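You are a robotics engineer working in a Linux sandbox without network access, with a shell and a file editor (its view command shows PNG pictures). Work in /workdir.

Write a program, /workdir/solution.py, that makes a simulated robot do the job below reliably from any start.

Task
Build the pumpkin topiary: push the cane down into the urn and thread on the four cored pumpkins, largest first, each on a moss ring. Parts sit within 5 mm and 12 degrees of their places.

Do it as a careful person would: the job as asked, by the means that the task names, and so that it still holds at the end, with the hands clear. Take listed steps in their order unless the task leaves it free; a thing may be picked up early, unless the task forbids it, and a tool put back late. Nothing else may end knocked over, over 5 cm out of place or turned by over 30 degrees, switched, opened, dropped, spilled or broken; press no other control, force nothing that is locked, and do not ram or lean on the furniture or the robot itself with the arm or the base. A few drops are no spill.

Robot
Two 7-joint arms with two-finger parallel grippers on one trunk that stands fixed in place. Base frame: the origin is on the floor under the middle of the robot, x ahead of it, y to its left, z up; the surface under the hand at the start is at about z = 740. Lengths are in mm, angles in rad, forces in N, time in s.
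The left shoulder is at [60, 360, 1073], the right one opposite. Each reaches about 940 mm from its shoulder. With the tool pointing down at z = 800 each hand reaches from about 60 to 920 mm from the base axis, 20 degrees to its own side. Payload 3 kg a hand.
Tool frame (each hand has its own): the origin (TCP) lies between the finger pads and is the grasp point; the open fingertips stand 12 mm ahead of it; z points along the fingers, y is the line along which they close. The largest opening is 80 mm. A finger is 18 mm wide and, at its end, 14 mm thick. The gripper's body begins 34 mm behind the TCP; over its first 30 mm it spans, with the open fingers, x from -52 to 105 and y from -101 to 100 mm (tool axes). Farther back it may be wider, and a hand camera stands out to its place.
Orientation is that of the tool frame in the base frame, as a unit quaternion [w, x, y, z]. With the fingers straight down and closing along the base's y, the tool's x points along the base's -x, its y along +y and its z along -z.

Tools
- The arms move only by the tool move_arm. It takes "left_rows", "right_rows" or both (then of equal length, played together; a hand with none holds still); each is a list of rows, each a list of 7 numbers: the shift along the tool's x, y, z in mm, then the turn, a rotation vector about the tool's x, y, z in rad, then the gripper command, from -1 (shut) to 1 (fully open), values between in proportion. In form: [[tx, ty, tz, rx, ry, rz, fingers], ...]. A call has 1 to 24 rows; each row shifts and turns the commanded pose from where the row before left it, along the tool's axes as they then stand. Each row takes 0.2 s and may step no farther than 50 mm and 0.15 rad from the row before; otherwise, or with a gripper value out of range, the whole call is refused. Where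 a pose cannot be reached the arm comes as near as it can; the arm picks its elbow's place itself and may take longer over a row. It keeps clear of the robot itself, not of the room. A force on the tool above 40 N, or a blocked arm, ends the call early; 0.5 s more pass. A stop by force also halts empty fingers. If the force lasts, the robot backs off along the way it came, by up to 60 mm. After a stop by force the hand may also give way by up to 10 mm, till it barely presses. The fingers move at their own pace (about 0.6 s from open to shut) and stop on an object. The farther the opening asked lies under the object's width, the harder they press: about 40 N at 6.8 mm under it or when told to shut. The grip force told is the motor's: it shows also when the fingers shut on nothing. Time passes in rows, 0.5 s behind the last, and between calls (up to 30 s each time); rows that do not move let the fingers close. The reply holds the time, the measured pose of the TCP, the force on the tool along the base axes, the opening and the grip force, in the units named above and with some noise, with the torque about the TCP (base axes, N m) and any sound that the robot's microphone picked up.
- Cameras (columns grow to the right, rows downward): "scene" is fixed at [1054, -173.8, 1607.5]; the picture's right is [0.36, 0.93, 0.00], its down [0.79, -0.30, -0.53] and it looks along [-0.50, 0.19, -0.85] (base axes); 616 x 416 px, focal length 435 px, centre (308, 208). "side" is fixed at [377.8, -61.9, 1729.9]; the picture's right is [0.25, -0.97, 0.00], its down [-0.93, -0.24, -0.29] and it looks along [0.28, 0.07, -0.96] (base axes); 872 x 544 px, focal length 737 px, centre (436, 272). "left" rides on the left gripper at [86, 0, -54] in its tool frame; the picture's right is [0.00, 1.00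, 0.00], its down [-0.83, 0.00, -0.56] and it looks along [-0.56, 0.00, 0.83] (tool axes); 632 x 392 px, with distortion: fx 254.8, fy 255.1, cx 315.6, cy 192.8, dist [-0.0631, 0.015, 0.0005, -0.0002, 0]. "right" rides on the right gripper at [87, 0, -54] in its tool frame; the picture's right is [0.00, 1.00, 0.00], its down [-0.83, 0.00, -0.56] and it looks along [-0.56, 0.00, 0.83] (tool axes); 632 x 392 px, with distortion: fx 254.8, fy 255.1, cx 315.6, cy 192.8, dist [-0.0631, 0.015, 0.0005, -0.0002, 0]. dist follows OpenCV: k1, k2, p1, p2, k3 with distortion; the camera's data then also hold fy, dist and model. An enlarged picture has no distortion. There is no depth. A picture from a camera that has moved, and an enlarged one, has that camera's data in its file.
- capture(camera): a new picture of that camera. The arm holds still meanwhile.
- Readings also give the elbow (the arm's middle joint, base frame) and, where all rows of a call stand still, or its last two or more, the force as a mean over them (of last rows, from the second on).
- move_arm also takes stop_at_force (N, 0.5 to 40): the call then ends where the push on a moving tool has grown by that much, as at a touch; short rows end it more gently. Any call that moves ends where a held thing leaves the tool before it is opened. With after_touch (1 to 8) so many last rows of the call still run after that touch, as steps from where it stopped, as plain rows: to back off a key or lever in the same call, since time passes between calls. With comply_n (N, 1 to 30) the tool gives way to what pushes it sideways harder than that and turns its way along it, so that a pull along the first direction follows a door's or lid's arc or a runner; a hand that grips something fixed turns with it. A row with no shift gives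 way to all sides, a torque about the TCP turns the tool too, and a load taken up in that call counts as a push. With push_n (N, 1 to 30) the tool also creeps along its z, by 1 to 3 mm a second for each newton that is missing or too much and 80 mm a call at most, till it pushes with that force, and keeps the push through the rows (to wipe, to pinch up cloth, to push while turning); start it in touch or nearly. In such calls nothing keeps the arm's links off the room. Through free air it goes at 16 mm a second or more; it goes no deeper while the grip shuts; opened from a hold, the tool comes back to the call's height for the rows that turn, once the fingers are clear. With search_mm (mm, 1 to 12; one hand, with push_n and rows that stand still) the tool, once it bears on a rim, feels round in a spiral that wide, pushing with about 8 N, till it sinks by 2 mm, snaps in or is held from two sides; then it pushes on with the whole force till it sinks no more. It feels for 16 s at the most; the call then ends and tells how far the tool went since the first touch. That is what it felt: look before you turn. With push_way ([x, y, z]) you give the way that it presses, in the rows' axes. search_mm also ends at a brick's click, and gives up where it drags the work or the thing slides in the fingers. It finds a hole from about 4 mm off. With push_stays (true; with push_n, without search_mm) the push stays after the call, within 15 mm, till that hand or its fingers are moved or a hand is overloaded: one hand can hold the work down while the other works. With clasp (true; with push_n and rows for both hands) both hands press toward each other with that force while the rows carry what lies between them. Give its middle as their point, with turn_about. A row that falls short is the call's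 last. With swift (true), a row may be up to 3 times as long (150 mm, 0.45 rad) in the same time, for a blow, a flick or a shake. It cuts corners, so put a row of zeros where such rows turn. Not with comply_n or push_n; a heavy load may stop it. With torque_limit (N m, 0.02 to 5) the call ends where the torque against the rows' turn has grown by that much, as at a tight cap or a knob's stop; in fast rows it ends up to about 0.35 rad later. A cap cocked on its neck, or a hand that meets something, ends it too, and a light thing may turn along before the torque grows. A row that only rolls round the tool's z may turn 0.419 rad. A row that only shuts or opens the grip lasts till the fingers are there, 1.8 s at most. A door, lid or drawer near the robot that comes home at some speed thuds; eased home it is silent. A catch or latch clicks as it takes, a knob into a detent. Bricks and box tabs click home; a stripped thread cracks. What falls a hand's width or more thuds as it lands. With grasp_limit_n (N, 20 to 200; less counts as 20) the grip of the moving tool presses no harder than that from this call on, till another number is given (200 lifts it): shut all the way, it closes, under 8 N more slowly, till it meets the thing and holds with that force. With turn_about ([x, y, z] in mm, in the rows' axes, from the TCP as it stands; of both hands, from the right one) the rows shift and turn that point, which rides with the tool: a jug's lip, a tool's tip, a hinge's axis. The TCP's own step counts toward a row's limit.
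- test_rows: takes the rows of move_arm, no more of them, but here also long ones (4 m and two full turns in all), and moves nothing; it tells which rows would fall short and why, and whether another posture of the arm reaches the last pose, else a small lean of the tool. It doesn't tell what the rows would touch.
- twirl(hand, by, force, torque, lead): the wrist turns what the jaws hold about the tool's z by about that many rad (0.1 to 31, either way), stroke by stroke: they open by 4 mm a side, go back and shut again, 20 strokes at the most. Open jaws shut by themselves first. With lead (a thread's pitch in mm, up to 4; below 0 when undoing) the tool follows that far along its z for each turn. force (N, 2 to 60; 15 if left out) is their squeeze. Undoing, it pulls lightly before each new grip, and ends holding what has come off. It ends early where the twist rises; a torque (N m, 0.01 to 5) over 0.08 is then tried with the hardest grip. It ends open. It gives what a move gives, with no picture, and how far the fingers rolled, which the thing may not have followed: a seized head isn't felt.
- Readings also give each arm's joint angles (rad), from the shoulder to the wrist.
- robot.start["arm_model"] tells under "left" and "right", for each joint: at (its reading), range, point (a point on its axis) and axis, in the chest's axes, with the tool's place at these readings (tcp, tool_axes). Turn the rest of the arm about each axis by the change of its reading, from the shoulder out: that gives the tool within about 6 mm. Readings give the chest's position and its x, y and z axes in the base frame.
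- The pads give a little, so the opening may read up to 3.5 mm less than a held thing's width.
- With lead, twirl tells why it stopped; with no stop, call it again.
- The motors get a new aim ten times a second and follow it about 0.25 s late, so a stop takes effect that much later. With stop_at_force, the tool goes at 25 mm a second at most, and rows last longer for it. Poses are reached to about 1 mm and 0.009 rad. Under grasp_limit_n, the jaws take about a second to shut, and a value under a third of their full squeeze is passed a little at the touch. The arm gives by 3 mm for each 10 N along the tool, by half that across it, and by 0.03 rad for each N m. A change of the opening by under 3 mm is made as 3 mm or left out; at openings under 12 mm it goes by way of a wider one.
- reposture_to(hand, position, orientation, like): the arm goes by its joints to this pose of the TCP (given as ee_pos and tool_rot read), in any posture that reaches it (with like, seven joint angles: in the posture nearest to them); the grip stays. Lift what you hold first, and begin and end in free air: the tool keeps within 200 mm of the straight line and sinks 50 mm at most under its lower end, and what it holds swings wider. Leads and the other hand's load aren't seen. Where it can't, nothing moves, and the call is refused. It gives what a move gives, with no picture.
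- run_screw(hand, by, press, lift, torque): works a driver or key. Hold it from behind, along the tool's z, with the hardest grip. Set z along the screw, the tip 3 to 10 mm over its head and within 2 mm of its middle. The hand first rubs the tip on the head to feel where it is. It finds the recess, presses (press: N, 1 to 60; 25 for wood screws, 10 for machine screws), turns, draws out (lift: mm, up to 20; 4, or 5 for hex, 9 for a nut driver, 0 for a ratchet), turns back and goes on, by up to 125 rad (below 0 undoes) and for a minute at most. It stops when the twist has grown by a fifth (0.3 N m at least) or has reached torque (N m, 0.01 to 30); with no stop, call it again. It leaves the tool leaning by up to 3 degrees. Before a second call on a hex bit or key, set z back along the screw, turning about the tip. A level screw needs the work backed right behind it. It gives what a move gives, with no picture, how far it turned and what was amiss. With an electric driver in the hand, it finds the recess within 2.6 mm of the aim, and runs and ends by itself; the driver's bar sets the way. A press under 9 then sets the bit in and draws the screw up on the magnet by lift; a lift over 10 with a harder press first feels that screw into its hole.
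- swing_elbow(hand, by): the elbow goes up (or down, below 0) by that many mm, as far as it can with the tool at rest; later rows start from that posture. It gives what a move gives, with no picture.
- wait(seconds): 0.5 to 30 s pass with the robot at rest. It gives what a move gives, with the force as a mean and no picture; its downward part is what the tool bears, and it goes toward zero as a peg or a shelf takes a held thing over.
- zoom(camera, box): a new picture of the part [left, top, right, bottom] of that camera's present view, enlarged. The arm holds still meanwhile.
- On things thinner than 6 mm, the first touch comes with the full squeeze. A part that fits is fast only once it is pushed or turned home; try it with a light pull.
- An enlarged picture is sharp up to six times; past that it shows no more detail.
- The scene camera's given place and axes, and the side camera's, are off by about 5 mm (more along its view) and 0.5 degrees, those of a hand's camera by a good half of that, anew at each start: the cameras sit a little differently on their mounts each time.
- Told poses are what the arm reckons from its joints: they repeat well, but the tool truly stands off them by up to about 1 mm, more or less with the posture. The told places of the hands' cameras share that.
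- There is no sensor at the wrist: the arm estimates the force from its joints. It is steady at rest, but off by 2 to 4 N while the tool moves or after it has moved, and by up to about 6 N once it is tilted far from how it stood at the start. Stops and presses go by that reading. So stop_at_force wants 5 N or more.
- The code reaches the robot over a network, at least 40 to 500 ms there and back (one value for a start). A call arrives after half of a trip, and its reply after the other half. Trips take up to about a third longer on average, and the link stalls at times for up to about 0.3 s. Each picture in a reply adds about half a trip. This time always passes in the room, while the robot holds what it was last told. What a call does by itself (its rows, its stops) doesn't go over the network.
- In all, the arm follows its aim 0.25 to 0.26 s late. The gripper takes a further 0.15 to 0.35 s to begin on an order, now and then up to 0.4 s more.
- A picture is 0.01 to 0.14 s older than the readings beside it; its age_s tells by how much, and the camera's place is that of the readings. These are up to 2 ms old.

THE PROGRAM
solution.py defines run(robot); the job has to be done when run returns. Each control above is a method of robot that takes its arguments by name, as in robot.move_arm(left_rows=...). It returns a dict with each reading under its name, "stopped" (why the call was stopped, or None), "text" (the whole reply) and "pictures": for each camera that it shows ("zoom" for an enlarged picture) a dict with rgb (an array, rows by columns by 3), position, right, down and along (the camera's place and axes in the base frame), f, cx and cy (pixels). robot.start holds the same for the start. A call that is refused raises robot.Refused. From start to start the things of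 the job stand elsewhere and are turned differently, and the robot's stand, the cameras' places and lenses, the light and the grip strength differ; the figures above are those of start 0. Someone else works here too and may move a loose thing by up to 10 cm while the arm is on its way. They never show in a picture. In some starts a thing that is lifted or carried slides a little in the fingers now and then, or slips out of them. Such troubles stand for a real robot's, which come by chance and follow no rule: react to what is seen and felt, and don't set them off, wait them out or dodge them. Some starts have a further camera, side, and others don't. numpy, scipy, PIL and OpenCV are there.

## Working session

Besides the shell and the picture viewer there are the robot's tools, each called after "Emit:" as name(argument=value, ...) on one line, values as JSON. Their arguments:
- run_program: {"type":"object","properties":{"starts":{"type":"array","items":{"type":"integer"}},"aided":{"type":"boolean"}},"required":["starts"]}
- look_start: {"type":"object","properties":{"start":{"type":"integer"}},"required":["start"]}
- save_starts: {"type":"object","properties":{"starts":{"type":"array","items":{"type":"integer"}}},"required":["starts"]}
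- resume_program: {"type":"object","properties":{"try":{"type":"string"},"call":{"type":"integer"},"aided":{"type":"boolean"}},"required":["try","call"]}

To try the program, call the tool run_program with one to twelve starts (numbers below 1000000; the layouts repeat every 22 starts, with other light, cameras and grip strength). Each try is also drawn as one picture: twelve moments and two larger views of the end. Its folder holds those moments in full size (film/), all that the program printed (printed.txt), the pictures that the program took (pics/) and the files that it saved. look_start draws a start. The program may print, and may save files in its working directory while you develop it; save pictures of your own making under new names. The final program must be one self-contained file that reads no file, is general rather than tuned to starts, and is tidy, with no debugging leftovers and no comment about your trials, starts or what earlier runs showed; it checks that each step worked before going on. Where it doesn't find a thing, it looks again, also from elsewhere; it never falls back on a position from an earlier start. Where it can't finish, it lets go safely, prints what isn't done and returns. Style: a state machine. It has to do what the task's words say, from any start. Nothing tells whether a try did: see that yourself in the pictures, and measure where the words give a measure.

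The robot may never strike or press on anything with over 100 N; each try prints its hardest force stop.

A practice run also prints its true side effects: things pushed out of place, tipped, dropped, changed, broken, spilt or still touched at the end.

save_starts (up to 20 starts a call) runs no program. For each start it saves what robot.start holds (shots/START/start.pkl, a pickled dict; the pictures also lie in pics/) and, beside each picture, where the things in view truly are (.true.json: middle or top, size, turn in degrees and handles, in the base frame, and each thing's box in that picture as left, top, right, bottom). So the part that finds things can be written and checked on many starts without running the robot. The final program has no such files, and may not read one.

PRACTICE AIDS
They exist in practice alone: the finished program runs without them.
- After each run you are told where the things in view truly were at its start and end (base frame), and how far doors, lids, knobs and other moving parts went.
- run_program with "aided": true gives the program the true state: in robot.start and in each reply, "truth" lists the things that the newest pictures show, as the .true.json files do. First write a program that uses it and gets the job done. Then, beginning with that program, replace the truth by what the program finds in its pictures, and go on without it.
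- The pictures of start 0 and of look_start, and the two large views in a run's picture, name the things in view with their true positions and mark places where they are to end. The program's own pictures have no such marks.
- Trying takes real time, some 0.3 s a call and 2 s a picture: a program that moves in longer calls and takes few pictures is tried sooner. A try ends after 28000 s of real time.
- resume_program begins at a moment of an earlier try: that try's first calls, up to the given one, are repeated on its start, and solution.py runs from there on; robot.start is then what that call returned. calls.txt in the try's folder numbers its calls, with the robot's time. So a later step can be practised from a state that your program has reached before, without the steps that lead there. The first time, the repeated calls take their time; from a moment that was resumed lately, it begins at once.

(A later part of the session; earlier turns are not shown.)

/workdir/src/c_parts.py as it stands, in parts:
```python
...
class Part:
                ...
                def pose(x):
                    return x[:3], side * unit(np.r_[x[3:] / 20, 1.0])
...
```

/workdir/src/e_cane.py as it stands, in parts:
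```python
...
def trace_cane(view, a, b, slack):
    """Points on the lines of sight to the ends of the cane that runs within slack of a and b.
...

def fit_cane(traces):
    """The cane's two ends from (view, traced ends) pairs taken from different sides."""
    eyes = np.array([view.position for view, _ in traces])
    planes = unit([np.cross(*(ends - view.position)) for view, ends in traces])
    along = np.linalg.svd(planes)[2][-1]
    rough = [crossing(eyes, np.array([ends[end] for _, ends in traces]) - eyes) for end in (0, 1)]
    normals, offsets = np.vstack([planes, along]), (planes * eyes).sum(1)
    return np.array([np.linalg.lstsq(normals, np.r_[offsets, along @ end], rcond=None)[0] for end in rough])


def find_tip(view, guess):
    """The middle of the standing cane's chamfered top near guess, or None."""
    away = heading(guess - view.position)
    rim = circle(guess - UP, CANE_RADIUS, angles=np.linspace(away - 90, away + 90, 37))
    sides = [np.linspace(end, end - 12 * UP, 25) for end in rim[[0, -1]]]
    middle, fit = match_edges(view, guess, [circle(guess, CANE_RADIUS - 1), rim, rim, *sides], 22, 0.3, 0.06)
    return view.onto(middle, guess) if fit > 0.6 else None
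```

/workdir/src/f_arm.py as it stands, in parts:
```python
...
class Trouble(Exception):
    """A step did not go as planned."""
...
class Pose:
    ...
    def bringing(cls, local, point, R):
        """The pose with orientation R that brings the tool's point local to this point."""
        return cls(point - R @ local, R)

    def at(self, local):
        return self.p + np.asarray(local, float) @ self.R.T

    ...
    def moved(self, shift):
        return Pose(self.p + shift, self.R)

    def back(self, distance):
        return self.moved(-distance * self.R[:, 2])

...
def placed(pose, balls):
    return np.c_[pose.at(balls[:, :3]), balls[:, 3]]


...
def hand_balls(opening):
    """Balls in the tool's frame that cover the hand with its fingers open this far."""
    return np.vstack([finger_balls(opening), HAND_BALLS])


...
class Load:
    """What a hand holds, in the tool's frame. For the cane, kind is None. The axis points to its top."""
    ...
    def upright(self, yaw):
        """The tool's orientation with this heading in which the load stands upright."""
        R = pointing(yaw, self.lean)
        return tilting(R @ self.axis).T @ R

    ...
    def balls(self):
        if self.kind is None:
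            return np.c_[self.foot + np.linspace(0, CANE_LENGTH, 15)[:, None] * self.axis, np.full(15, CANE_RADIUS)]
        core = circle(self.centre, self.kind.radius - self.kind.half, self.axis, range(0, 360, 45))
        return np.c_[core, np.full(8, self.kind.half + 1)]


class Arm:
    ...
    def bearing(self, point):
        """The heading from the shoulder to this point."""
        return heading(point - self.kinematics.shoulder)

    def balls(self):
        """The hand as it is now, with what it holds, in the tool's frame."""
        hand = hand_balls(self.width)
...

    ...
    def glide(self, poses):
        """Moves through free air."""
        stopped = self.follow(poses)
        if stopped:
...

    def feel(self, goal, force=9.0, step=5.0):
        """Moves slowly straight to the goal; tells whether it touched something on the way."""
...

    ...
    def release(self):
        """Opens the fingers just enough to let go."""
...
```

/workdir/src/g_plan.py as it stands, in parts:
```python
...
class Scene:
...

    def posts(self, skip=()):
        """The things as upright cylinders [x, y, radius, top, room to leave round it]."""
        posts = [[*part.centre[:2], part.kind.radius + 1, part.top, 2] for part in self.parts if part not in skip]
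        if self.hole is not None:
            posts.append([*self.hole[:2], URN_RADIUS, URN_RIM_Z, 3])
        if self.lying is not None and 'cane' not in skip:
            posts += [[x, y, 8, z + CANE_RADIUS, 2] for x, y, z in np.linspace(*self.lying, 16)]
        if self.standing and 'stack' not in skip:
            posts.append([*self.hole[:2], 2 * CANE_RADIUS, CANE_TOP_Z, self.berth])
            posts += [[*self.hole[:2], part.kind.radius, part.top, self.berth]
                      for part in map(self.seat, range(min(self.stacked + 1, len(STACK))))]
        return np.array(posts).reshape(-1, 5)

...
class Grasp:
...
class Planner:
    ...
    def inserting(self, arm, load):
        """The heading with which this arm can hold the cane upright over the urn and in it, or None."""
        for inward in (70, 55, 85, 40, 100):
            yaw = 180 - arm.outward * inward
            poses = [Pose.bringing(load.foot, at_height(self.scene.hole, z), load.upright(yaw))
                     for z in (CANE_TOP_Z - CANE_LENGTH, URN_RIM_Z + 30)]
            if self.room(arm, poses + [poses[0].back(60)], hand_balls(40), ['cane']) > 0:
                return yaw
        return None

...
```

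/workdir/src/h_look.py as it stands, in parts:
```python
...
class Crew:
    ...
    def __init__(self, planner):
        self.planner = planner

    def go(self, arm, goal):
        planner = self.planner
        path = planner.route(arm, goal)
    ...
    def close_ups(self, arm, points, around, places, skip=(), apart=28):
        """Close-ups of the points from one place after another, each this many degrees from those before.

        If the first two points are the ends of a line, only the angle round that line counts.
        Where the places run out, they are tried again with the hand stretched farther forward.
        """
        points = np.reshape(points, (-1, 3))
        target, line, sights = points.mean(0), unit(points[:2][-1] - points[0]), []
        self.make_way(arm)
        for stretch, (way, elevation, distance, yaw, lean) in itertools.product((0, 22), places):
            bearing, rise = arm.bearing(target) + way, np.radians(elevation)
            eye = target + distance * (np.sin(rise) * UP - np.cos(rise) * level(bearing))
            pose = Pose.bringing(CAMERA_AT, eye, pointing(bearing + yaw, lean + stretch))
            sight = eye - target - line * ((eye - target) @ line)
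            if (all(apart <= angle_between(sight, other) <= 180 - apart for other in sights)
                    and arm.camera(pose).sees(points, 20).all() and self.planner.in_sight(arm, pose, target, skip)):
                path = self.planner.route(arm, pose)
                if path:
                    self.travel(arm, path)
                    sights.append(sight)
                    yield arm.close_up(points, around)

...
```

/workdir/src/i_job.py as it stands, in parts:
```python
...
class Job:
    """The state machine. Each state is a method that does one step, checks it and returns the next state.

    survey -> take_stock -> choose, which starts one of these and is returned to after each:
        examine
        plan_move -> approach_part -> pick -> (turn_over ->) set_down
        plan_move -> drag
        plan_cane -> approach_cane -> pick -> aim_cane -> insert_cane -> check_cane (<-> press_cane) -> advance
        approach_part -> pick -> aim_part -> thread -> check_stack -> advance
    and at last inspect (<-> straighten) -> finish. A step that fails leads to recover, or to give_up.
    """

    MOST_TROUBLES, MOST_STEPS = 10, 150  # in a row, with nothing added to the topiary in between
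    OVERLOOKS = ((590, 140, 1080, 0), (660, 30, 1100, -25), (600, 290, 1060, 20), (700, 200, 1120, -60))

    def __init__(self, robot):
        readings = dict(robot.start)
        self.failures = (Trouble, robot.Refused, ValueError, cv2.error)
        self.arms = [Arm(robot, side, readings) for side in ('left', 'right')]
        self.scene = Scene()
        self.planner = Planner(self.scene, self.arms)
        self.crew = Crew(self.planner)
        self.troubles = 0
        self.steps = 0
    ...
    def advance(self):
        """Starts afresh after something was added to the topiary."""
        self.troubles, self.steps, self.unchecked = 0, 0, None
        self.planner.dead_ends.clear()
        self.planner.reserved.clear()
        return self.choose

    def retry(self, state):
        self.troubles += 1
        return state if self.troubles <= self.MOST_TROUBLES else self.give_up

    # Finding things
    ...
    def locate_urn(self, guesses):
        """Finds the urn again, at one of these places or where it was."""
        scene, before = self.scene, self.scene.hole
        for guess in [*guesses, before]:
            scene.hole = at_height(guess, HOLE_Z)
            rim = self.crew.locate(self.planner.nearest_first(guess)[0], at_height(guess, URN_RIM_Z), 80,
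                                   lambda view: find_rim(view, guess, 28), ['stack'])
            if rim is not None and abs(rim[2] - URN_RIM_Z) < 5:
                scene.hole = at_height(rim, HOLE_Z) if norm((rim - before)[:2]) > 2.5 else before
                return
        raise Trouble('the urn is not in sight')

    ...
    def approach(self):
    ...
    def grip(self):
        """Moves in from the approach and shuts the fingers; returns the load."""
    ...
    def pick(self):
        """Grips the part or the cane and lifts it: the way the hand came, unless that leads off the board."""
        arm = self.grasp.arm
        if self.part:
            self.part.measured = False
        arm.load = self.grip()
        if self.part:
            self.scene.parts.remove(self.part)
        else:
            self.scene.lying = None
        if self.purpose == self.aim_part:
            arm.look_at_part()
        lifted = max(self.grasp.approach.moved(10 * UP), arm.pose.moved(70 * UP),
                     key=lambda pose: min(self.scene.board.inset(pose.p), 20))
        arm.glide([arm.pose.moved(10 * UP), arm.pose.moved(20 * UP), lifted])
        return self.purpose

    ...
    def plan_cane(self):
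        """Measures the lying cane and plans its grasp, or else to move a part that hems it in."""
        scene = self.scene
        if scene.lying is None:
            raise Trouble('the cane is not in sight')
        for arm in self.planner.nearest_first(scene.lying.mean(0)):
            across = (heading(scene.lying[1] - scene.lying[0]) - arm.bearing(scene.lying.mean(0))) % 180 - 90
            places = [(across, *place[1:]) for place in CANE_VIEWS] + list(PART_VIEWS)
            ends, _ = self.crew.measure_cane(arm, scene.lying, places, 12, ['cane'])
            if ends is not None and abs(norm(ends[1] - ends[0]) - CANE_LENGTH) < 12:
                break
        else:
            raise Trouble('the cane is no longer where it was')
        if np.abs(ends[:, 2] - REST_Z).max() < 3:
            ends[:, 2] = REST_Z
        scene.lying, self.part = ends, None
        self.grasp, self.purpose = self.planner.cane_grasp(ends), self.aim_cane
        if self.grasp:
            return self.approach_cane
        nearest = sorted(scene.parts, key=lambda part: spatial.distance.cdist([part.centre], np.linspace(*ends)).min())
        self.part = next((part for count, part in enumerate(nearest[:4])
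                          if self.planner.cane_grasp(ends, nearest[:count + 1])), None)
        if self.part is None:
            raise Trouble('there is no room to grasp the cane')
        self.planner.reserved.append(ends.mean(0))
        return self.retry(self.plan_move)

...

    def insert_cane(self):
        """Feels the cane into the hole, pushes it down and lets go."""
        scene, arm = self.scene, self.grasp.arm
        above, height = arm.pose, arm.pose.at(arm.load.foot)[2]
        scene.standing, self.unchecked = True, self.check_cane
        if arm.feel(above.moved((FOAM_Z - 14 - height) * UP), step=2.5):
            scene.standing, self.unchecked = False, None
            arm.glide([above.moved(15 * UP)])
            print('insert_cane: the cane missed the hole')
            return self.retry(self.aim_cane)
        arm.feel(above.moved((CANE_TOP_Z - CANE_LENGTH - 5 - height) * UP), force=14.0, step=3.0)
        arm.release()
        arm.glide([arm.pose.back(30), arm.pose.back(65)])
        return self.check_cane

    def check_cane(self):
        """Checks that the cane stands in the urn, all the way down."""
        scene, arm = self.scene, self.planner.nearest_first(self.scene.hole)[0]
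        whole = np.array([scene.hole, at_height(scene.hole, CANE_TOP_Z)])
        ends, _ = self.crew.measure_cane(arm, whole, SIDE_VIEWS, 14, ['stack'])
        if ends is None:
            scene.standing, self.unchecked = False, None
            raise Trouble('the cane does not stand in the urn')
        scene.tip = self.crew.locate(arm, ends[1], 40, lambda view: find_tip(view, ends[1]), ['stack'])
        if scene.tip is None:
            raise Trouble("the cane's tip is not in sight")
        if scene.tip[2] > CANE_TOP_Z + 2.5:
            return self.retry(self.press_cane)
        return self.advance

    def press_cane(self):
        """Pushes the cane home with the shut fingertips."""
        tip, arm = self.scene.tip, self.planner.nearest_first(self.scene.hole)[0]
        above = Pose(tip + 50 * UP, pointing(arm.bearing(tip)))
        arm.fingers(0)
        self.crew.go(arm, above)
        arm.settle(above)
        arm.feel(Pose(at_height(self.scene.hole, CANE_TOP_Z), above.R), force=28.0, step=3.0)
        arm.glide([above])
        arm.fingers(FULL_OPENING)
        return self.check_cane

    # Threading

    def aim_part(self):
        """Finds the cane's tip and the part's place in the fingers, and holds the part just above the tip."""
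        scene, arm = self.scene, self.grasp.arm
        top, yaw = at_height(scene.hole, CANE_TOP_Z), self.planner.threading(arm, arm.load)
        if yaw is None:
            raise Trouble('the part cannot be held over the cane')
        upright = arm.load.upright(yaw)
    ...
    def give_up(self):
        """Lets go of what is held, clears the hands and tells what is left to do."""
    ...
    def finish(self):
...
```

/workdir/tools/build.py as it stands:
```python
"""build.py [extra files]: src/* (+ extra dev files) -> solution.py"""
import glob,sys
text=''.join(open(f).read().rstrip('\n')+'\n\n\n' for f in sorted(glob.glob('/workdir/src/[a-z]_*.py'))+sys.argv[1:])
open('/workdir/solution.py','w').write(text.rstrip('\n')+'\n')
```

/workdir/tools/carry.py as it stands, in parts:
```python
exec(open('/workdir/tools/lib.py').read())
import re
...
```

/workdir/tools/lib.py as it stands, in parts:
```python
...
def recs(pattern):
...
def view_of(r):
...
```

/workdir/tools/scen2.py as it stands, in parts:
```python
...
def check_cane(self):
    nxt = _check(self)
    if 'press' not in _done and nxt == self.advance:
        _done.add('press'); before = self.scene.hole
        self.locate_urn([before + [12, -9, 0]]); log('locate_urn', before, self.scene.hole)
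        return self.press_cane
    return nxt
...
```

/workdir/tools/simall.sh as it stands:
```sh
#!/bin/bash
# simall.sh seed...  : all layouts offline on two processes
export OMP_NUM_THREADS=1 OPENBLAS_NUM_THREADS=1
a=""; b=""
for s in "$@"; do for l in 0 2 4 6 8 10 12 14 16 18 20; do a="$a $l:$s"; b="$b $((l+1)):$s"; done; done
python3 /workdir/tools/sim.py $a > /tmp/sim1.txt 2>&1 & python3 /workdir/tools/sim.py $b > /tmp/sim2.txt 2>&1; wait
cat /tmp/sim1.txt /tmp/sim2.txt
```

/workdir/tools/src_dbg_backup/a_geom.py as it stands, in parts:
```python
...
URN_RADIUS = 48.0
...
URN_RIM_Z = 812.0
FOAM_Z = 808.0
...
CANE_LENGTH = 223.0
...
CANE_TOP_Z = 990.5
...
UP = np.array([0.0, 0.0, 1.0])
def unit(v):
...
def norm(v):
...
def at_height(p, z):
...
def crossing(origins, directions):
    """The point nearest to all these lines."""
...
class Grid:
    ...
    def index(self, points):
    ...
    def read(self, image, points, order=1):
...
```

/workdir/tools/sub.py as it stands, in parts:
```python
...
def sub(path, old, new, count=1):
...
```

View /workdir/view/t.png

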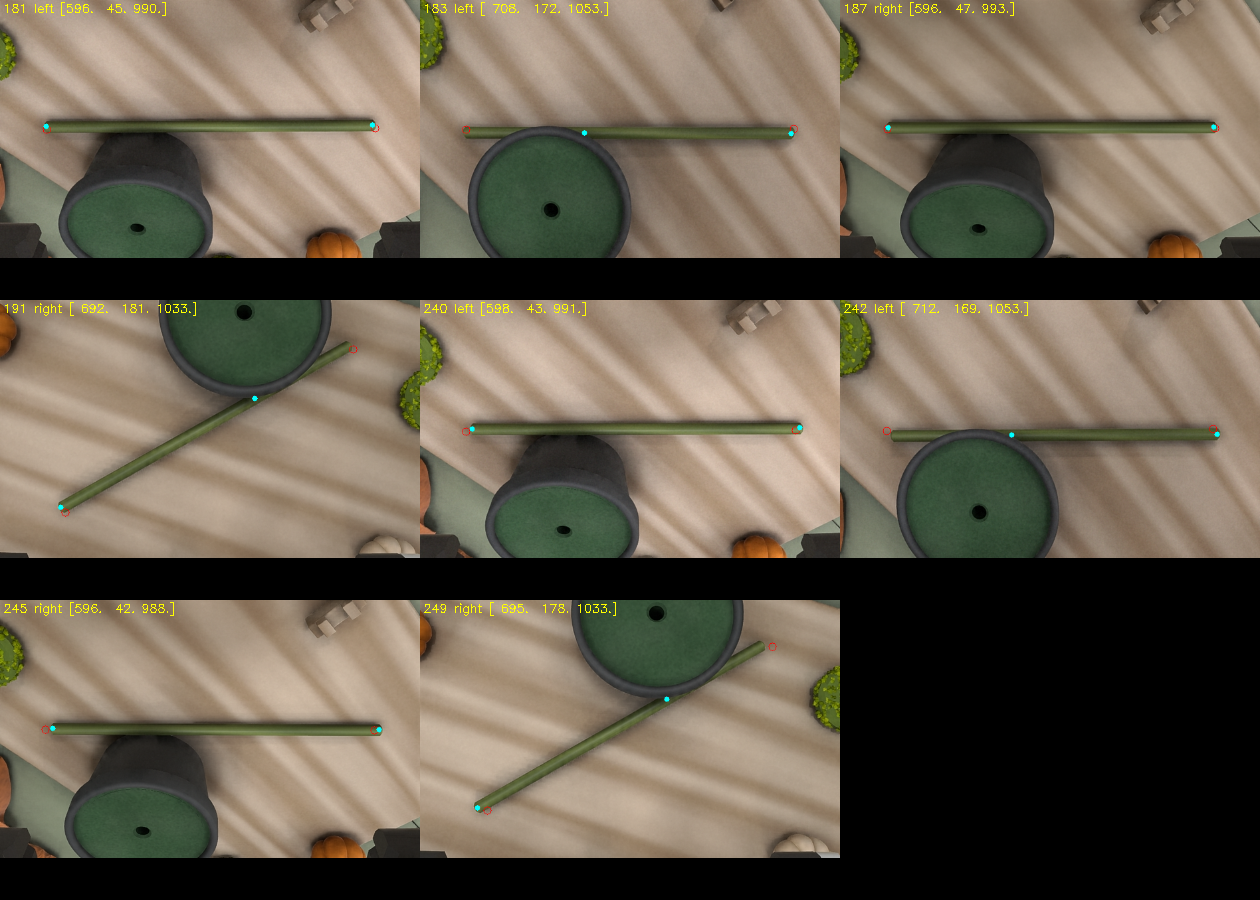

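```bash
cd /workdir && cat > /tmp/e1.py <<'EOF'
exec(open('/workdir/tools/sub.py').read())
s=open('src/e_cane.py').read(); a=s.index('def fit_cane'); b=s.index('def find_tip')
open('src/e_cane.py','w').write(s[:a]+'''def fit_cane(traces):
    """The cane's two ends from (view, traced ends) pairs taken from different sides; one view may miss an end."""
    eyes = np.array([view.position for view, _ in traces])
    planes = unit([np.cross(*(ends - view.position)) for view, ends in traces])
    along = np.linalg.svd(planes)[2][-1]
    along *= np.sign(along @ (traces[0][1][1] - traces[0][1][0]))
    base = np.linalg.lstsq(np.vstack([planes, along]), np.r_[(planes * eyes).sum(1), 0.0], rcond=None)[0]
    stops = np.array([[along @ crossing([base, view.position], [along, end - view.position]) for end in ends]
                      for view, ends in traces])
    stops = np.where(np.ptp(stops, axis=0) < 10, stops.mean(0), [stops[:, 0].min(), stops[:, 1].max()])
    return base + stops[:, None] * along


'''+s[b:])

sub('src/g_plan.py', '''    def posts(self, skip=()):''', '''    def out_from_urn(self, balls):
        """The level shift that brings these balls out from under the urn's rim."""
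        ways = (balls[:, :3] - self.hole) * [1, 1, 0]
        depths = (URN_RADIUS + 3 + balls[:, 3] - np.linalg.norm(ways, axis=1)) * (balls[:, 2] < FOAM_Z)
        return max(depths.max(), 0.0) * unit(ways[depths.argmax()])

    def posts(self, skip=()):''')
sub('src/g_plan.py', "hand_balls(40), ['cane']) > 0", "hand_balls(40), ['cane', 'stack']) > 0")
sub('src/i_job.py', '''        arm.glide([arm.pose.moved(10 * UP), arm.pose.moved(20 * UP), lifted])
''', '''        aside = self.scene.out_from_urn(placed(arm.pose, arm.load.balls()))
        arm.glide([arm.pose.moved(10 * UP + aside / 2), arm.pose.moved(20 * UP + aside), lifted.moved(aside)])
''')
s=open('src/i_job.py').read(); a=s.index('    def insert_cane'); b=s.index('    def check_cane'); c=s.index('    def press_cane'); d=s.index('    # Threading')
open('src/i_job.py','w').write(s[:a]+'''    def insert_cane(self):
        """Feels the cane's foot into the hole."""
        scene, arm = self.scene, self.grasp.arm
        above, height = arm.pose, arm.pose.at(arm.load.foot)[2]
        scene.standing, self.unchecked = True, self.check_cane
        if not arm.feel(above.moved((FOAM_Z - 14 - height) * UP), step=2.5):
            return self.press_cane
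        scene.standing, self.unchecked = False, None
        arm.glide([above.moved(15 * UP)])
        print('insert_cane: the cane missed the hole')
        return self.retry(self.aim_cane)

    def press_cane(self):
        """Pushes the cane down, harder after each failure, and lets go."""
        arm = self.grasp.arm
        depth = arm.pose.at(arm.load.foot)[2] - (CANE_TOP_Z - CANE_LENGTH) + 5
        arm.feel(arm.pose.moved(-depth * UP), force=14.0 + 2 * self.troubles, step=3.0)
        arm.release()
        arm.glide([arm.pose.back(30), arm.pose.back(65)])
        return self.check_cane

'''+s[b:c].replace('self.retry(self.press_cane)','self.retry(self.retake_cane)')+'''    def retake_cane(self):
        """Takes hold of the cane that stands too high."""
        scene, arm = self.scene, self.grasp.arm
        load = Load(None, np.array([-18.0, 0.0, 2.0]), np.array([1.0, 0.0, 0.0]))
        yaw = self.planner.inserting(arm, load)
        if yaw is None:
            raise Trouble('there is no room to take hold of the cane')
        foot = at_height(scene.hole, scene.tip[2] - CANE_LENGTH)
        self.grasp = Grasp(arm, Pose.bringing(load.foot, foot, load.upright(yaw)), 40.0, load)
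        self.approach()
        arm.load = self.grip()
        return self.press_cane

'''+s[d:])
sub('src/i_job.py', "        plan_cane -> approach_cane -> pick -> aim_cane -> insert_cane -> check_cane (<-> press_cane) -> advance\n",
 "        plan_cane -> approach_cane -> pick -> aim_cane -> insert_cane -> press_cane -> check_cane -> advance\n")
sub('src/i_job.py', "    and at last inspect (<-> straighten) -> finish. A step that fails leads to recover, or to give_up.\n",
 "    and at last inspect -> finish. A cane that stands too high leads to retake_cane, a leaning topiary to\n    straighten, and a step that fails to recover; after too many failures comes give_up.\n")
sub('src/i_job.py', "abs(rim[2] - URN_RIM_Z) < 5:", "abs(rim[2] - URN_RIM_Z) < 8:")
sub('src/i_job.py', "norm((rim - before)[:2]) > 2.5 else", "norm((rim - before)[:2]) > 5 else")
sub('src/i_job.py', """        self.troubles += 1
""", """        self.troubles += 1
        self.crew.veer = self.VEERS[self.troubles // 2 % len(self.VEERS)]
""")
sub('src/i_job.py', """        self.troubles, self.steps, self.unchecked = 0, 0, None
""", """        self.troubles, self.steps, self.unchecked, self.crew.veer = 0, 0, None, 0
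""")
sub('src/i_job.py', """(700, 200, 1120, -60))
""", """(700, 200, 1120, -60))
    VEERS = (0, 14, -14, 28, -28)
""")
sub('src/h_look.py', """        self.planner = planner

""", """        self.planner = planner
        self.veer = 0  # degrees by which all places for a camera are moved round, to look from elsewhere

""")
sub('src/h_look.py', "arm.bearing(target) + way, np", "arm.bearing(target) + way + self.veer, np")
sub('tools/scen2.py', "return self.press_cane", "return self.retake_cane")
EOF
python3 /tmp/e1.py; cat > /tmp/v.py <<'EOF'
exec(open('/workdir/tools/lib.py').read())
import re
new=fit_cane; s=open('/workdir/tools/src_dbg_backup/e_cane.py').read(); exec(s[s.index('def fit_cane'):s.index('def find_tip')]); old=fit_cane
np.set_printoptions(precision=1,suppress=True,linewidth=200)
import collections
worst=collections.defaultdict(list); prev=None
for r in recs('02[56]*'):
    if r['state'] not in('plan_cane','aim_cane','check_cane') or 'measure_cane' not in r['caller']: continue
    if r['state']=='plan_cane': ends,slack=r['lying'],12
    elif r['state']=='check_cane': ends,slack=np.array([r['hole'],at_height(r['hole'],CANE_TOP_Z)]),14
    else:
        l=[l for l in r['loads'] if l][0]; f=Pose(l[3],l[4]).at(l[1]-l[2]*CANE_LENGTH/2); ends,slack=np.array([f,f+75*UP]),40
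    v=view_of(r); t=trace_cane(v,*ends,slack)
    if t is None: continue
    key=(r['run'],r['state'],r['side'])
    if prev and prev[0]==key and r['n']-prev[2]<8:
        a,b=new([prev[1],(v,t)]),old([prev[1],(v,t)]); d=np.linalg.norm(a-b,axis=1); worst[r['state']].append(d)
        if d[0 if r['state']!='check_cane' else 1]>2 or (r['state']=='plan_cane' and d[1]>2): print(key,d,round(norm(a[0]-a[1])),a.ravel())
        prev=None
    else: prev=(key,(v,t),r['n'])
for k,d in worst.items(): print(k,len(d),np.median(d,0))
EOF
python3 /tmp/v.py 2>&1 | head -30; cat tools/fails.py | head -40
```

```text
('026_start245', 'plan_cane', 'left') [52.3  0. ] 221 [801.5 108.6 755.8 636.8 255.9 755.3]
('026_start245', 'plan_cane', 'right') [47.8  0. ] 223 [802.7 110.5 754.8 636.7 258.8 754.5]
('026_start245', 'plan_cane', 'left') [51.9  0. ] 221 [801.2 108.6 756.1 636.6 255.9 754.8]
('026_start245', 'plan_cane', 'right') [48.5  0. ] 222 [802.7 110.2 754.8 636.8 258.1 755.1]
('026_start245', 'plan_cane', 'left') [52.1  0. ] 220 [800.9 108.7 756.4 636.8 255.5 755.8]
('026_start245', 'plan_cane', 'right') [47.1  0. ] 222 [802.4 109.9 755.5 636.7 258.3 754.9]
('026_start245', 'plan_cane', 'left') [52.9  0. ] 220 [801.2 108.8 756.  636.8 255.1 756.6]
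('026_start245', 'plan_cane', 'right') [48.9  0. ] 222 [803.  110.2 755.3 636.9 258.  755.1]
('026_start245', 'plan_cane', 'left') [53.  0.] 221 [801.4 108.6 756.1 636.6 255.7 755.5]
('026_start245', 'plan_cane', 'right') [48.4  0. ] 223 [802.9 109.8 755.  636.9 258.7 754.6]
('026_start245', 'plan_cane', 'left') [53.6  0. ] 221 [801.6 108.6 755.5 636.7 255.5 755.8]
('026_start245', 'plan_cane', 'right') [48.  0.] 222 [802.6 110.2 755.2 637.  258.3 754.9]
('026_start245', 'plan_cane', 'left') [53.  0.] 221 [801.5 108.4 756.  636.7 256.  754.9]
('026_start245', 'plan_cane', 'right') [47.1  0. ] 222 [802.2 110.2 755.7 636.9 258.2 754.6]
plan_cane 41 [0. 0.]
aim_cane 17 [0.  0.3]
check_cane 32 [0. 0.]
import sys; _pat=sys.argv[1:]; sys.argv=sys.argv[:1]
exec(open('/workdir/tools/plantest.py').read())
np.set_printoptions(precision=2,suppress=True)
def restore(f):
    st=pickle.load(open('/workdir/shots/0/start.pkl','rb')); rd=dict(f['readings']); robot=types.SimpleNamespace(start=dict(rd,pictures=st['pictures']))
    arms=[Arm(robot,h,rd) for h in('left','right')]; S=Scene(); vars(S).update(f['scene']); S.board=f['board'] and Board(*f['board'])
    S.parts=[Part(KINDS[p[0]],*p[1:]) for p in f['parts']]
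    for a,l in zip(arms,f['loads']): a.load=l and Load(KINDS.get(l[0]),l[1],l[2])
    return S,Planner(S,arms),arms[f['side']=='right'],Pose(*f['goal'])
def fails(pattern):
    for fn in sorted(glob.glob(f'/workdir/runs/{pattern}/rec.pkl')):
        for f in pickle.load(open(fn,'rb')).get('fails',[]): yield fn.split('/')[-2],f
if __name__=='__main__':
  last=None
  for run,f in fails(_pat[0]):
    S,P,arm,goal=restore(f); K=arm.kinematics
    if last is not None and norm(last-arm.joints)<.01: continue
    last=arm.joints
    print(run,f['why'],'at',arm.pose.p.round(),'goal',goal.p.round(),'load',arm.load and arm.load.kind and arm.load.kind.name,'route now',P.route(arm,goal) is not None)
    print('   q',arm.joints,'nat',K.posture(arm.pose),'goal',K.posture(goal),'room',round(S.room(arm.body())),'gap',round(gap(arm.body(),P.other(arm).body())))
```

```bash
cd /workdir && python3 tools/fails.py '02[456]*'; cat tools/why.py | head -40
```

```text
024_start20 the left arm finds no free way at [ 451.  336. 1108.] goal [529.  92. 823.] load None route now False
   q [ 0.26 -0.52 -0.18  2.48 -0.09  1.17  0.14] nat [ 0.06 -0.51  0.    2.48  0.    1.17  0.05] goal [ 1.49  0.74 -1.05  2.37 -1.03 -0.28  1.85] room 193 gap 430
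024_start21 the right hand lost what it held at [ 754. -211.  918.] goal [ 806. -139. 1049.] load None route now True
   q [-0.04  0.6   0.13  1.78  1.42  0.84  0.89] nat [-0.4   0.68  0.56  1.8   1.18  0.66  0.95] goal [-0.02  0.91  0.25  0.88  0.6   1.45  1.4 ] room 108 gap 490
024_start21 the right hand lost what it held at [ 756. -192.  943.] goal [ 806. -139. 1049.] load None route now True
   q [-0.43  0.68  0.6   1.78  1.23  0.73  0.83] nat [-0.4   0.66  0.56  1.78  1.26  0.74  0.83] goal [-0.01  0.92  0.25  0.86  0.59  1.45  1.41] room 98 gap 496
024_start21 the left hand lost what it held at [699. 148. 868.] goal [ 778.   10. 1049.] load None route now True
   q [ 0.41  0.55 -0.07  1.93 -1.4   0.45 -0.3 ] nat [ 0.94  0.66 -0.67  1.98 -0.98  0.19 -0.49] goal [0.13 0.68 0.31 1.35 0.67 0.84 1.7 ] room 68 gap 285
025_start224 the left hand lost what it held at [622.  49. 883.] goal [ 737.   18. 1050.] load None route now True
   q [ 0.96  0.54 -0.4   1.93 -0.48  0.67 -0.41] nat [ 0.83  0.52 -0.27  1.92 -0.58  0.7  -0.35] goal [0.11 0.54 0.32 1.55 0.74 0.8  1.62] room 75 gap 161
025_start228 the left hand lost what it held at [763. 192. 916.] goal [ 797.  142. 1049.] load None route now True
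   q [-0.1   0.64  0.24  1.74  1.33  0.75  0.94] nat [-0.36  0.71  0.57  1.76  1.13  0.6   1.01] goal [-0.03  0.85  0.25  0.98  0.61  1.42  1.37] room 71 gap 499
025_start232 the right hand lost what it held at [ 798. -159.  834.] goal [ 775.  -92. 1049.] load None route now True
   q [-0.04  0.89  0.33  1.53  0.97  0.48  1.32] nat [-0.2   0.94  0.53  1.56  0.72  0.39  1.44] goal [0.04 0.83 0.25 1.02 0.61 1.41 1.37] room 66 gap 449
025_start232 the right hand lost what it held at [ 727. -136.  953.] goal [ 775.  -92. 1049.] load None route now True
   q [-0.18  0.62  0.4   1.71  0.98  0.92  1.03] nat [-0.19  0.62  0.41  1.71  0.97  0.91  1.03] goal [0.04 0.82 0.25 1.03 0.61 1.4  1.36] room 68 gap 441
025_start236 the right hand lost what it held at [ 734. -101. 1027.] goal [ 734.  -91. 1049.] load None route now True
   q [ 0.23  0.68 -0.07  1.29  0.83  1.42  1.17] nat [0.01 0.68 0.25 1.3  0.64 1.34 1.24] goal [0.02 0.66 0.25 1.3  0.65 1.33 1.28] room 60 gap 396
025_start237 the left hand lost what it held at [ 647.  126. 1000.] goal [ 743.  237. 1049.] load None route now True
   q [ 0.95  0.39 -0.5   1.82 -0.39  1.04 -0.46] nat [ 0.67  0.36 -0.18  1.81 -0.52  1.08 -0.39] goal [-0.2   0.54  0.25  1.47  0.68  1.3   1.23] room 46 gap 165
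025_start237 the left hand lost what it held at [ 600.   76. 1032.] goal [ 744.  238. 1049.] load None route now True
   q [ 0.86  0.25 -0.36  1.86 -0.09  1.07  0.05] nat [ 0.58  0.24 -0.06  1.86 -0.17  1.08  0.1 ] goal [-0.2   0.55  0.25  1.47  0.68  1.3   1.23] room 103 gap 168
025_start238 the right hand lost what it held at [ 718.  -96. 1060.] goal [675. -38. 839.] load None route now True
   q [ 0.4   0.72 -0.03  1.    0.02  1.61  0.19] nat [0.38 0.72 0.   1.01 0.   1.61 0.2 ] goal [ 0.87  0.88 -0.29  1.46 -0.63  1.08 -1.01] room 57 gap 274
025_start238 the right hand lost what it held at [644. -88. 996.] goal [ 769. -227. 1049.] load None route now True
   q [ 0.7   0.32 -0.15  1.93 -0.81  0.88 -0.52] nat [ 0.82  0.33 -0.28  1.93 -0.77  0.86 -0.54] goal [-0.17  0.64  0.25  1.32  0.66  1.33  1.28] room 79 gap 172
025_start238 the right hand lost what it held at [ 657. -299.  834.] goal [ 769. -227. 1049.] load None route now True
   q [-0.39  0.61  0.36  1.98  0.86  0.82  0.87] nat [-0.4   0.61  0.36  1.98  0.86  0.82  0.88] goal [-0.17  0.64  0.25  1.32  0.66  1.33  1.28] room 59 gap 565
026_start250 the left arm finds no free way at [614.  -7. 978.] goal [537. 124. 827.] load None route now False
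   q [ 0.61  0.47  0.05  1.65 -0.31  1.1  -1.19] nat [ 0.73  0.47 -0.09  1.65 -0.24  1.08 -1.23] goal [ 1.37  0.64 -0.98  2.43 -0.9  -0.26  1.9 ] room 185 gap 134
026_start250 the left arm finds no free way at [684.  23. 932.] goal [ 783.   68. 1040.] load None route now False
   q [ 0.74  0.57 -0.24  1.7  -0.09  0.72  0.91] nat [ 0.61  0.56 -0.1   1.7  -0.21  0.72  0.98] goal None room 48 gap 182
026_start253 the left hand lost what it held at [ 733.  209. 1027.] goal [ 744.  170. 1050.] load None route now True
   q [ 0.67  0.59 -0.62  1.44  0.43  1.28  0.45] nat [0.18 0.51 0.03 1.46 0.08 1.23 0.65] goal [-0.09  0.6   0.24  1.39  0.67  1.31  1.26] room 72 gap 327
026_start257 the left hand lost what it held at [557. 162. 904.] goal [ 746.  113. 1044.] load None route now True
   q [ 0.32  0.19  0.08  2.33 -0.31  0.56 -0.2 ] nat [ 0.48  0.19 -0.09  2.33 -0.25  0.55 -0.24] goal [-0.37  0.59  0.6   1.8   1.71  1.    0.71] room 137 gap 316
026_start261 the right hand lost what it held at [ 724. -152.  986.] goal [ 754. -123. 1049.] load None route now True
   q [-0.24  0.6   0.45  1.63  0.72  1.06  1.17] nat [-0.13  0.58  0.31  1.62  0.8   1.09  1.14] goal [-0.02  0.69  0.24  1.25  0.64  1.34  1.3 ] room 65 gap 438
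026_start263 the right arm finds no free way at [ 748. -175.  931.] goal [ 791.  -66. 1041.] load None route now False
   q [ 0.06  0.58  0.2   1.68  0.14  0.72 -0.95] nat [ 0.14  0.57  0.1   1.69  0.22  0.73 -0.99] goal None room 57 gap 366
import sys; _a=sys.argv[1:]; sys.argv=['x']; __name__='d'
exec(open('/workdir/tools/plantest.py').read())
l,k,x,y=_a; S,P,arms=setup(int(l)); kind=K[k]; S.lying=None; S.standing=True; S.stacked=max(i for i,x in enumerate(STACK) if x is kind)
c=np.array([float(x),float(y),BOARD_Z+kind.half]); S.parts=[]
out=[]
for arm in arms:
  for lean in range(-60,61,10):
    for roll in (0,):
      for turn in range(-180,180,10):
        R=pointing(arm.bearing(c)+turn,lean); pose=Pose.bringing(np.array([0,0,7.]),c,R)
        hb=hand_balls(2*kind.radius+9); r=[]
        for ps in (pose,pose.back(70)):
            q=arm.kinematics.posture(ps)
            if q is None: r=None; break
            r+=[S.room(placed(ps,hb),['stack']),S.room(placed(ps,hb[:60])),S.room(placed(ps,hb[60:])),S.room(arm.kinematics.link_balls(q))]
        if r: out.append((min(r),arm.side,lean,turn,np.array(r)))
out.sort(key=lambda o:-o[0])
for o in out[:14]: print(round(o[0]),*o[1:])
print(len(out))
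```

```bash
cd /workdir && bash tools/simall.sh 0 | grep -v " ok " | cut -c1-300; python3 tools/build.py tools/devhook.py tools/scen2.py
```

```text
(no output)
```

Emit:
run_program(starts=[245,250,265,268,274,278,280,282], aided=true)

```text
start 245: the program ran to its end; ended at 1164 s after 623 calls; force stops 0; side effects: none; picture: runs/027_start245/film.png
truly, at the start (base frame, mm): iron urn middle [782.0, 183.0, 782.0], turned 173.0 degrees; moss ring middle [821.0, 311.0, 759.0], turned -177.0 degrees; large cored pumpkin middle [580.0, -130.0, 771.0], turned 107.0 degrees; moss ring middle [783.0, 45.0, 759.0], turned 41.0 degrees; medium cored pumpkin middle [564.0, 305.0, 763.0], turned -126.0 degrees; moss ring middle [856.0, -136.0, 756.0], turned -106.0 degrees; small cored pumpkin middle [731.0, 347.0, 767.0], turned -138.0 degrees; moss ring middle [814.0, -59.0, 759.0], turned 54.0 degrees; stemmed cored pumpkin middle [669.0, 47.0, 771.0], turned 175.0 degrees; garden cane middle [612.0, 102.0, 768.0], turned -162.0 degrees; folded blue t-shirt middle [763.0, -313.0, 771.0], turned -89.0 degrees; folded blue t-shirt middle [761.0, -310.0, 750.0], turned -91.0 degrees; topiary board middle [712.0, 102.0, 754.0], turned -90.0 degrees
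truly, at the end (base frame, mm): iron urn middle [782.0, 183.0, 782.0], turned 173.0 degrees; moss ring middle [782.0, 184.0, 815.0], turned 154.0 degrees; large cored pumpkin middle [782.0, 184.0, 842.0], turned 87.0 degrees; moss ring middle [782.0, 182.0, 869.0], turned -74.0 degrees; medium cored pumpkin middle [782.0, 184.0, 894.0], turned -133.0 degrees; moss ring middle [782.0, 184.0, 965.0], turned 177.0 degrees; small cored pumpkin middle [781.0, 185.0, 942.0], turned 85.0 degrees; moss ring middle [783.0, 185.0, 919.0], turned -41.0 degrees; stemmed cored pumpkin middle [781.0, 184.0, 991.0], turned 48.0 degrees; garden cane middle [782.0, 184.0, 879.0], turned 58.0 degrees
aim_cane: scenario: dropped the cane
plan_cane: there is no room to grasp the cane
plan_cane: there is no room to grasp the cane
plan_cane: there is no room to grasp the cane
The topiary is built.

start 250: the program ran to its end; ended at 849 s after 560 calls; force stops 0; side effects: none; picture: runs/027_start250/film.png
truly, at the start (base frame, mm): iron urn middle [782.0, 68.0, 782.0], turned -86.0 degrees; moss ring middle [670.0, 182.0, 759.0], turned 178.0 degrees; large cored pumpkin middle [743.0, -125.0, 771.0], turned 12.0 degrees; moss ring middle [744.0, -28.0, 759.0], turned 40.0 degrees; medium cored pumpkin middle [561.0, 344.0, 761.0], turned 18.0 degrees; moss ring middle [573.0, 123.0, 756.0], turned 94.0 degrees; small cored pumpkin middle [795.0, 268.0, 767.0], turned 0.0 degrees; moss ring middle [568.0, 53.0, 755.0], turned 12.0 degrees; stemmed cored pumpkin middle [777.0, 188.0, 771.0], turned 110.0 degrees; garden cane middle [615.0, 90.0, 768.0], turned 174.0 degrees; folded blue t-shirt middle [763.0, -313.0, 771.0], turned -89.0 degrees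; topiary board middle [715.0, 90.0, 754.0], turned -90.0 degrees; folded blue t-shirt middle [761.0, -310.0, 750.0], turned -91.0 degrees
truly, at the end (base frame, mm): iron urn middle [782.0, 68.0, 782.0], turned -86.0 degrees; moss ring middle [670.0, 182.0, 759.0], turned 178.0 degrees; large cored pumpkin middle [743.0, -125.0, 771.0], turned 12.0 degrees; moss ring middle [744.0, -28.0, 759.0], turned 40.0 degrees; medium cored pumpkin middle [561.0, 344.0, 761.0], turned 18.0 degrees; moss ring middle [573.0, 123.0, 756.0], turned 94.0 degrees; small cored pumpkin middle [795.0, 268.0, 767.0], turned 0.0 degrees; moss ring middle [566.0, 53.0, 754.0], turned 16.0 degrees; stemmed cored pumpkin middle [777.0, 188.0, 771.0], turned 110.0 degrees; garden cane middle [687.0, 68.0, 797.0], turned 89.0 degrees
aim_cane: scenario: dropped the cane
plan_cane: the cane is no longer where it was
plan_cane: the cane is no longer where it was
plan_cane: the cane is no longer where it was
plan_cane: the cane is no longer where it was
plan_cane: the cane is no longer where it was
plan_cane: the cane is no longer where it was
plan_cane: the cane is no longer where it was
plan_cane: the cane is no longer where it was
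plan_cane: the cane is no longer where it was
plan_cane: the cane is no longer where it was
Not done: push the cane down into the urn, thread on the moss ring, thread on the large pumpkin, thread on the moss ring, thread on the medium pumpkin, thread on the moss ring, thread on the small pumpkin, thread on the moss ring, thread on the stemmed pumpkin.

start 265: the program ran to its end; ended at 823 s after 498 calls; force stops 0; side effects: none; picture: runs/027_start265/film.png
truly, at the start (base frame, mm): iron urn middle [806.0, -103.0, 782.0], turned -2.0 degrees; moss ring middle [635.0, 134.0, 759.0], turned 97.0 degrees; large cored pumpkin middle [804.0, -292.0, 771.0], turned -59.0 degrees; moss ring middle [711.0, 106.0, 759.0], turned 69.0 degrees; medium cored pumpkin middle [690.0, 219.0, 762.0], turned 78.0 degrees; moss ring middle [894.0, -285.0, 757.0], turned 62.0 degrees; small cored pumpkin middle [778.0, 138.0, 767.0], turned 90.0 degrees; moss ring middle [639.0, -233.0, 759.0], turned 97.0 degrees; stemmed cored pumpkin middle [831.0, -191.0, 771.0], turned -12.0 degrees; garden cane middle [656.0, -57.0, 768.0], turned 165.0 degrees; folded blue t-shirt middle [813.0, -463.0, 771.0], turned -89.0 degrees; folded blue t-shirt middle [811.0, -460.0, 750.0], turned -91.0 degrees
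truly, at the end (base frame, mm): iron urn middle [806.0, -103.0, 782.0], turned -2.0 degrees; moss ring middle [807.0, -103.0, 965.0], turned 126.0 degrees; large cored pumpkin middle [806.0, -104.0, 842.0], turned 65.0 degrees; moss ring middle [806.0, -104.0, 919.0], turned 102.0 degrees; medium cored pumpkin middle [806.0, -104.0, 894.0], turned -140.0 degrees; moss ring middle [805.0, -104.0, 815.0], turned -118.0 degrees; small cored pumpkin middle [807.0, -104.0, 942.0], turned -175.0 degrees; moss ring middle [805.0, -104.0, 869.0], turned 108.0 degrees; stemmed cored pumpkin middle [806.0, -103.0, 991.0], turned 15.0 degrees; garden cane middle [806.0, -104.0, 879.0], turned 70.0 degrees
aim_cane: scenario: dropped the cane
The topiary is built.

start 268: the program ran to its end; ended at 1014 s after 570 calls; force stops 0; side effects: none; picture: runs/027_start268/film.png
truly, at the start (base frame, mm): iron urn middle [748.0, -56.0, 782.0], turned -88.0 degrees; moss ring middle [614.0, 186.0, 759.0], turned -91.0 degrees; large cored pumpkin middle [844.0, -285.0, 771.0], turned -111.0 degrees; moss ring middle [630.0, 91.0, 759.0], turned -75.0 degrees; medium cored pumpkin middle [805.0, 95.0, 769.0], turned 43.0 degrees; moss ring middle [575.0, -236.0, 758.0], turned -77.0 degrees; small cored pumpkin middle [707.0, 172.0, 767.0], turned -155.0 degrees; moss ring middle [661.0, -81.0, 759.0], turned -164.0 degrees; stemmed cored pumpkin middle [810.0, -153.0, 771.0], turned -14.0 degrees; garden cane middle [608.0, -62.0, 768.0], turned -179.0 degrees; folded blue t-shirt middle [763.0, -463.0, 771.0], turned -89.0 degrees; folded blue t-shirt middle [761.0, -460.0, 750.0], turned -91.0 degrees; topiary board middle [708.0, -58.0, 754.0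], turned -88.0 degrees; index card middle [836.0, 590.0, 881.0], turned -90.0 degrees
truly, at the end (base frame, mm): iron urn middle [748.0, -56.0, 782.0], turned -88.0 degrees; moss ring middle [748.0, -56.0, 919.0], turned 129.0 degrees; large cored pumpkin middle [749.0, -56.0, 842.0], turned -45.0 degrees; moss ring middle [749.0, -56.0, 869.0], turned 169.0 degrees; medium cored pumpkin middle [749.0, -56.0, 894.0], turned 70.0 degrees; moss ring middle [747.0, -57.0, 965.0], turned -44.0 degrees; small cored pumpkin middle [749.0, -56.0, 942.0], turned 95.0 degrees; moss ring middle [748.0, -57.0, 815.0], turned -40.0 degrees; stemmed cored pumpkin middle [748.0, -56.0, 991.0], turned 29.0 degrees; garden cane middle [749.0, -57.0, 879.0], turned 162.0 degrees
aim_cane: scenario: dropped the cane
approach_part: the medium pumpkin is no longer where it was
aim_part: the left hand lost what it held
The topiary is built.

start 274: the program ran to its end; ended at 1006 s after 584 calls; force stops 0; side effects: none; picture: runs/027_start274/film.png
truly, at the start (base frame, mm): iron urn middle [739.0, 91.0, 782.0], turned -91.0 degrees; moss ring middle [743.0, 195.0, 759.0], turned -115.0 degrees; large cored pumpkin middle [732.0, -105.0, 771.0], turned -177.0 degrees; moss ring middle [749.0, 295.0, 759.0], turned 109.0 degrees; medium cored pumpkin middle [851.0, 258.0, 763.0], turned -129.0 degrees; moss ring middle [582.0, -79.0, 759.0], turned -1.0 degrees; small cored pumpkin middle [576.0, 284.0, 767.0], turned 117.0 degrees; moss ring middle [724.0, -4.0, 759.0], turned 153.0 degrees; stemmed cored pumpkin middle [818.0, -108.0, 771.0], turned 86.0 degrees; garden cane middle [599.0, 94.0, 768.0], turned 176.0 degrees; topiary board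 middle [699.0, 92.0, 754.0], turned -91.0 degrees; folded blue t-shirt middle [763.0, -313.0, 771.0], turned -89.0 degrees; folded blue t-shirt middle [761.0, -310.0, 750.0], turned -91.0 degrees
truly, at the end (base frame, mm): iron urn middle [739.0, 91.0, 782.0], turned -91.0 degrees; moss ring middle [738.0, 91.0, 815.0], turned -173.0 degrees; large cored pumpkin middle [739.0, 90.0, 842.0], turned -166.0 degrees; moss ring middle [739.0, 92.0, 919.0], turned -18.0 degrees; medium cored pumpkin middle [739.0, 91.0, 894.0], turned 161.0 degrees; moss ring middle [739.0, 89.0, 965.0], turned -21.0 degrees; small cored pumpkin middle [739.0, 90.0, 942.0], turned -156.0 degrees; moss ring middle [739.0, 89.0, 869.0], turned 179.0 degrees; stemmed cored pumpkin middle [738.0, 90.0, 991.0], turned 122.0 degrees; garden cane middle [739.0, 91.0, 879.0], turned -94.0 degrees
aim_cane: scenario: dropped the cane
plan_cane: the cane is not in sight
plan_cane: the cane is not in sight
approach_part: the large pumpkin is no longer where it was
The topiary is built.

start 278: the program ran to its end; ended at 815 s after 495 calls; force stops 0; side effects: none; picture: runs/027_start278/film.png
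truly, at the start (base frame, mm): iron urn middle [747.0, 111.0, 782.0], turned -91.0 degrees; moss ring middle [797.0, 359.0, 759.0], turned 102.0 degrees; large cored pumpkin middle [853.0, -90.0, 766.0], turned -94.0 degrees; moss ring middle [652.0, 281.0, 759.0], turned -23.0 degrees; medium cored pumpkin middle [778.0, 209.0, 769.0], turned -81.0 degrees; moss ring middle [601.0, -37.0, 759.0], turned 165.0 degrees; small cored pumpkin middle [579.0, 305.0, 767.0], turned -18.0 degrees; moss ring middle [593.0, -101.0, 759.0], turned 7.0 degrees; stemmed cored pumpkin middle [732.0, 21.0, 771.0], turned -147.0 degrees; garden cane middle [607.0, 113.0, 768.0], turned -180.0 degrees; folded blue t-shirt middle [763.0, -313.0, 771.0], turned -89.0 degrees; folded blue t-shirt middle [761.0, -310.0, 750.0], turned -91.0 degrees; topiary board middle [707.0, 112.0, 754.0], turned -91.0 degrees
truly, at the end (base frame, mm): iron urn middle [747.0, 111.0, 782.0], turned -91.0 degrees; moss ring middle [747.0, 112.0, 919.0], turned -28.0 degrees; large cored pumpkin middle [748.0, 112.0, 842.0], turned -15.0 degrees; moss ring middle [747.0, 113.0, 815.0], turned 170.0 degrees; medium cored pumpkin middle [747.0, 112.0, 894.0], turned -124.0 degrees; moss ring middle [747.0, 110.0, 869.0], turned 123.0 degrees; small cored pumpkin middle [746.0, 111.0, 942.0], turned 68.0 degrees; moss ring middle [747.0, 110.0, 965.0], turned -9.0 degrees; stemmed cored pumpkin middle [747.0, 111.0, 991.0], turned 79.0 degrees; garden cane middle [747.0, 111.0, 879.0], turned 80.0 degrees
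aim_cane: scenario: dropped the cane
The topiary is built.

start 280: the program ran to its end; ended at 863 s after 490 calls; force stops 0; side effects: none; picture: runs/027_start280/film.png
truly, at the start (base frame, mm): iron urn middle [712.0, -19.0, 782.0], turned 68.0 degrees; moss ring middle [577.0, 289.0, 759.0], turned -14.0 degrees; large cored pumpkin middle [854.0, -126.0, 771.0], turned 158.0 degrees; moss ring middle [663.0, 164.0, 759.0], turned 4.0 degrees; medium cored pumpkin middle [749.0, 253.0, 769.0], turned 132.0 degrees; moss ring middle [820.0, 8.0, 759.0], turned -91.0 degrees; small cored pumpkin middle [812.0, 349.0, 767.0], turned 112.0 degrees; moss ring middle [692.0, -144.0, 759.0], turned 23.0 degrees; stemmed cored pumpkin middle [600.0, -77.0, 771.0], turned 13.0 degrees; garden cane middle [612.0, 87.0, 768.0], turned 97.0 degrees; folded blue t-shirt middle [763.0, -313.0, 771.0], turned -89.0 degrees; folded blue t-shirt middle [761.0, -310.0, 750.0], turned -91.0 degrees; topiary board middle [712.0, 92.0, 754.0], turned -87.0 degrees
truly, at the end (base frame, mm): iron urn middle [712.0, -19.0, 782.0], turned 68.0 degrees; moss ring middle [712.0, -18.0, 965.0], turned 68.0 degrees; large cored pumpkin middle [712.0, -18.0, 842.0], turned -142.0 degrees; moss ring middle [712.0, -18.0, 919.0], turned -147.0 degrees; medium cored pumpkin middle [713.0, -18.0, 894.0], turned -1.0 degrees; moss ring middle [713.0, -18.0, 815.0], turned -163.0 degrees; small cored pumpkin middle [712.0, -18.0, 942.0], turned -27.0 degrees; moss ring middle [714.0, -18.0, 869.0], turned 67.0 degrees; stemmed cored pumpkin middle [713.0, -19.0, 991.0], turned 34.0 degrees; garden cane middle [712.0, -19.0, 879.0], turned 155.0 degrees
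aim_cane: scenario: dropped the cane
The topiary is built.

start 282: the program ran to its end; ended at 979 s after 606 calls; force stops 0; side effects: none; picture: runs/027_start282/film.png
truly, at the start (base frame, mm): iron urn middle [761.0, -152.0, 782.0], turned -179.0 degrees; moss ring middle [765.0, 212.0, 755.0], turned -2.0 degrees; large cored pumpkin middle [717.0, -44.0, 771.0], turned 164.0 degrees; moss ring middle [670.0, -133.0, 759.0], turned -176.0 degrees; medium cored pumpkin middle [782.0, 118.0, 769.0], turned -103.0 degrees; moss ring middle [861.0, -258.0, 755.0], turned 91.0 degrees; small cored pumpkin middle [669.0, 260.0, 756.0], turned -43.0 degrees; moss ring middle [575.0, -228.0, 757.0], turned -103.0 degrees; stemmed cored pumpkin middle [702.0, 35.0, 771.0], turned -171.0 degrees; garden cane middle [615.0, -60.0, 768.0], turned 155.0 degrees; topiary board middle [715.0, -60.0, 754.0], turned -90.0 degrees; folded blue t-shirt middle [763.0, -463.0, 771.0], turned -89.0 degrees; folded blue t-shirt middle [761.0, -460.0, 750.0], turned -91.0 degrees
truly, at the end (base frame, mm): iron urn middle [761.0, -152.0, 782.0], turned -179.0 degrees; moss ring middle [760.0, -151.0, 815.0], turned -60.0 degrees; large cored pumpkin middle [760.0, -152.0, 842.0], turned -65.0 degrees; moss ring middle [762.0, -152.0, 869.0], turned -42.0 degrees; medium cored pumpkin middle [762.0, -152.0, 894.0], turned -122.0 degrees; moss ring middle [761.0, -153.0, 919.0], turned -164.0 degrees; small cored pumpkin middle [762.0, -152.0, 942.0], turned 145.0 degrees; moss ring middle [761.0, -151.0, 965.0], turned -43.0 degrees; stemmed cored pumpkin middle [761.0, -151.0, 991.0], turned 100.0 degrees; garden cane middle [761.0, -152.0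, 879.0], turned 11.0 degrees
aim_cane: scenario: dropped the cane
approach_part: the medium pumpkin is no longer where it was
The topiary is built.
```

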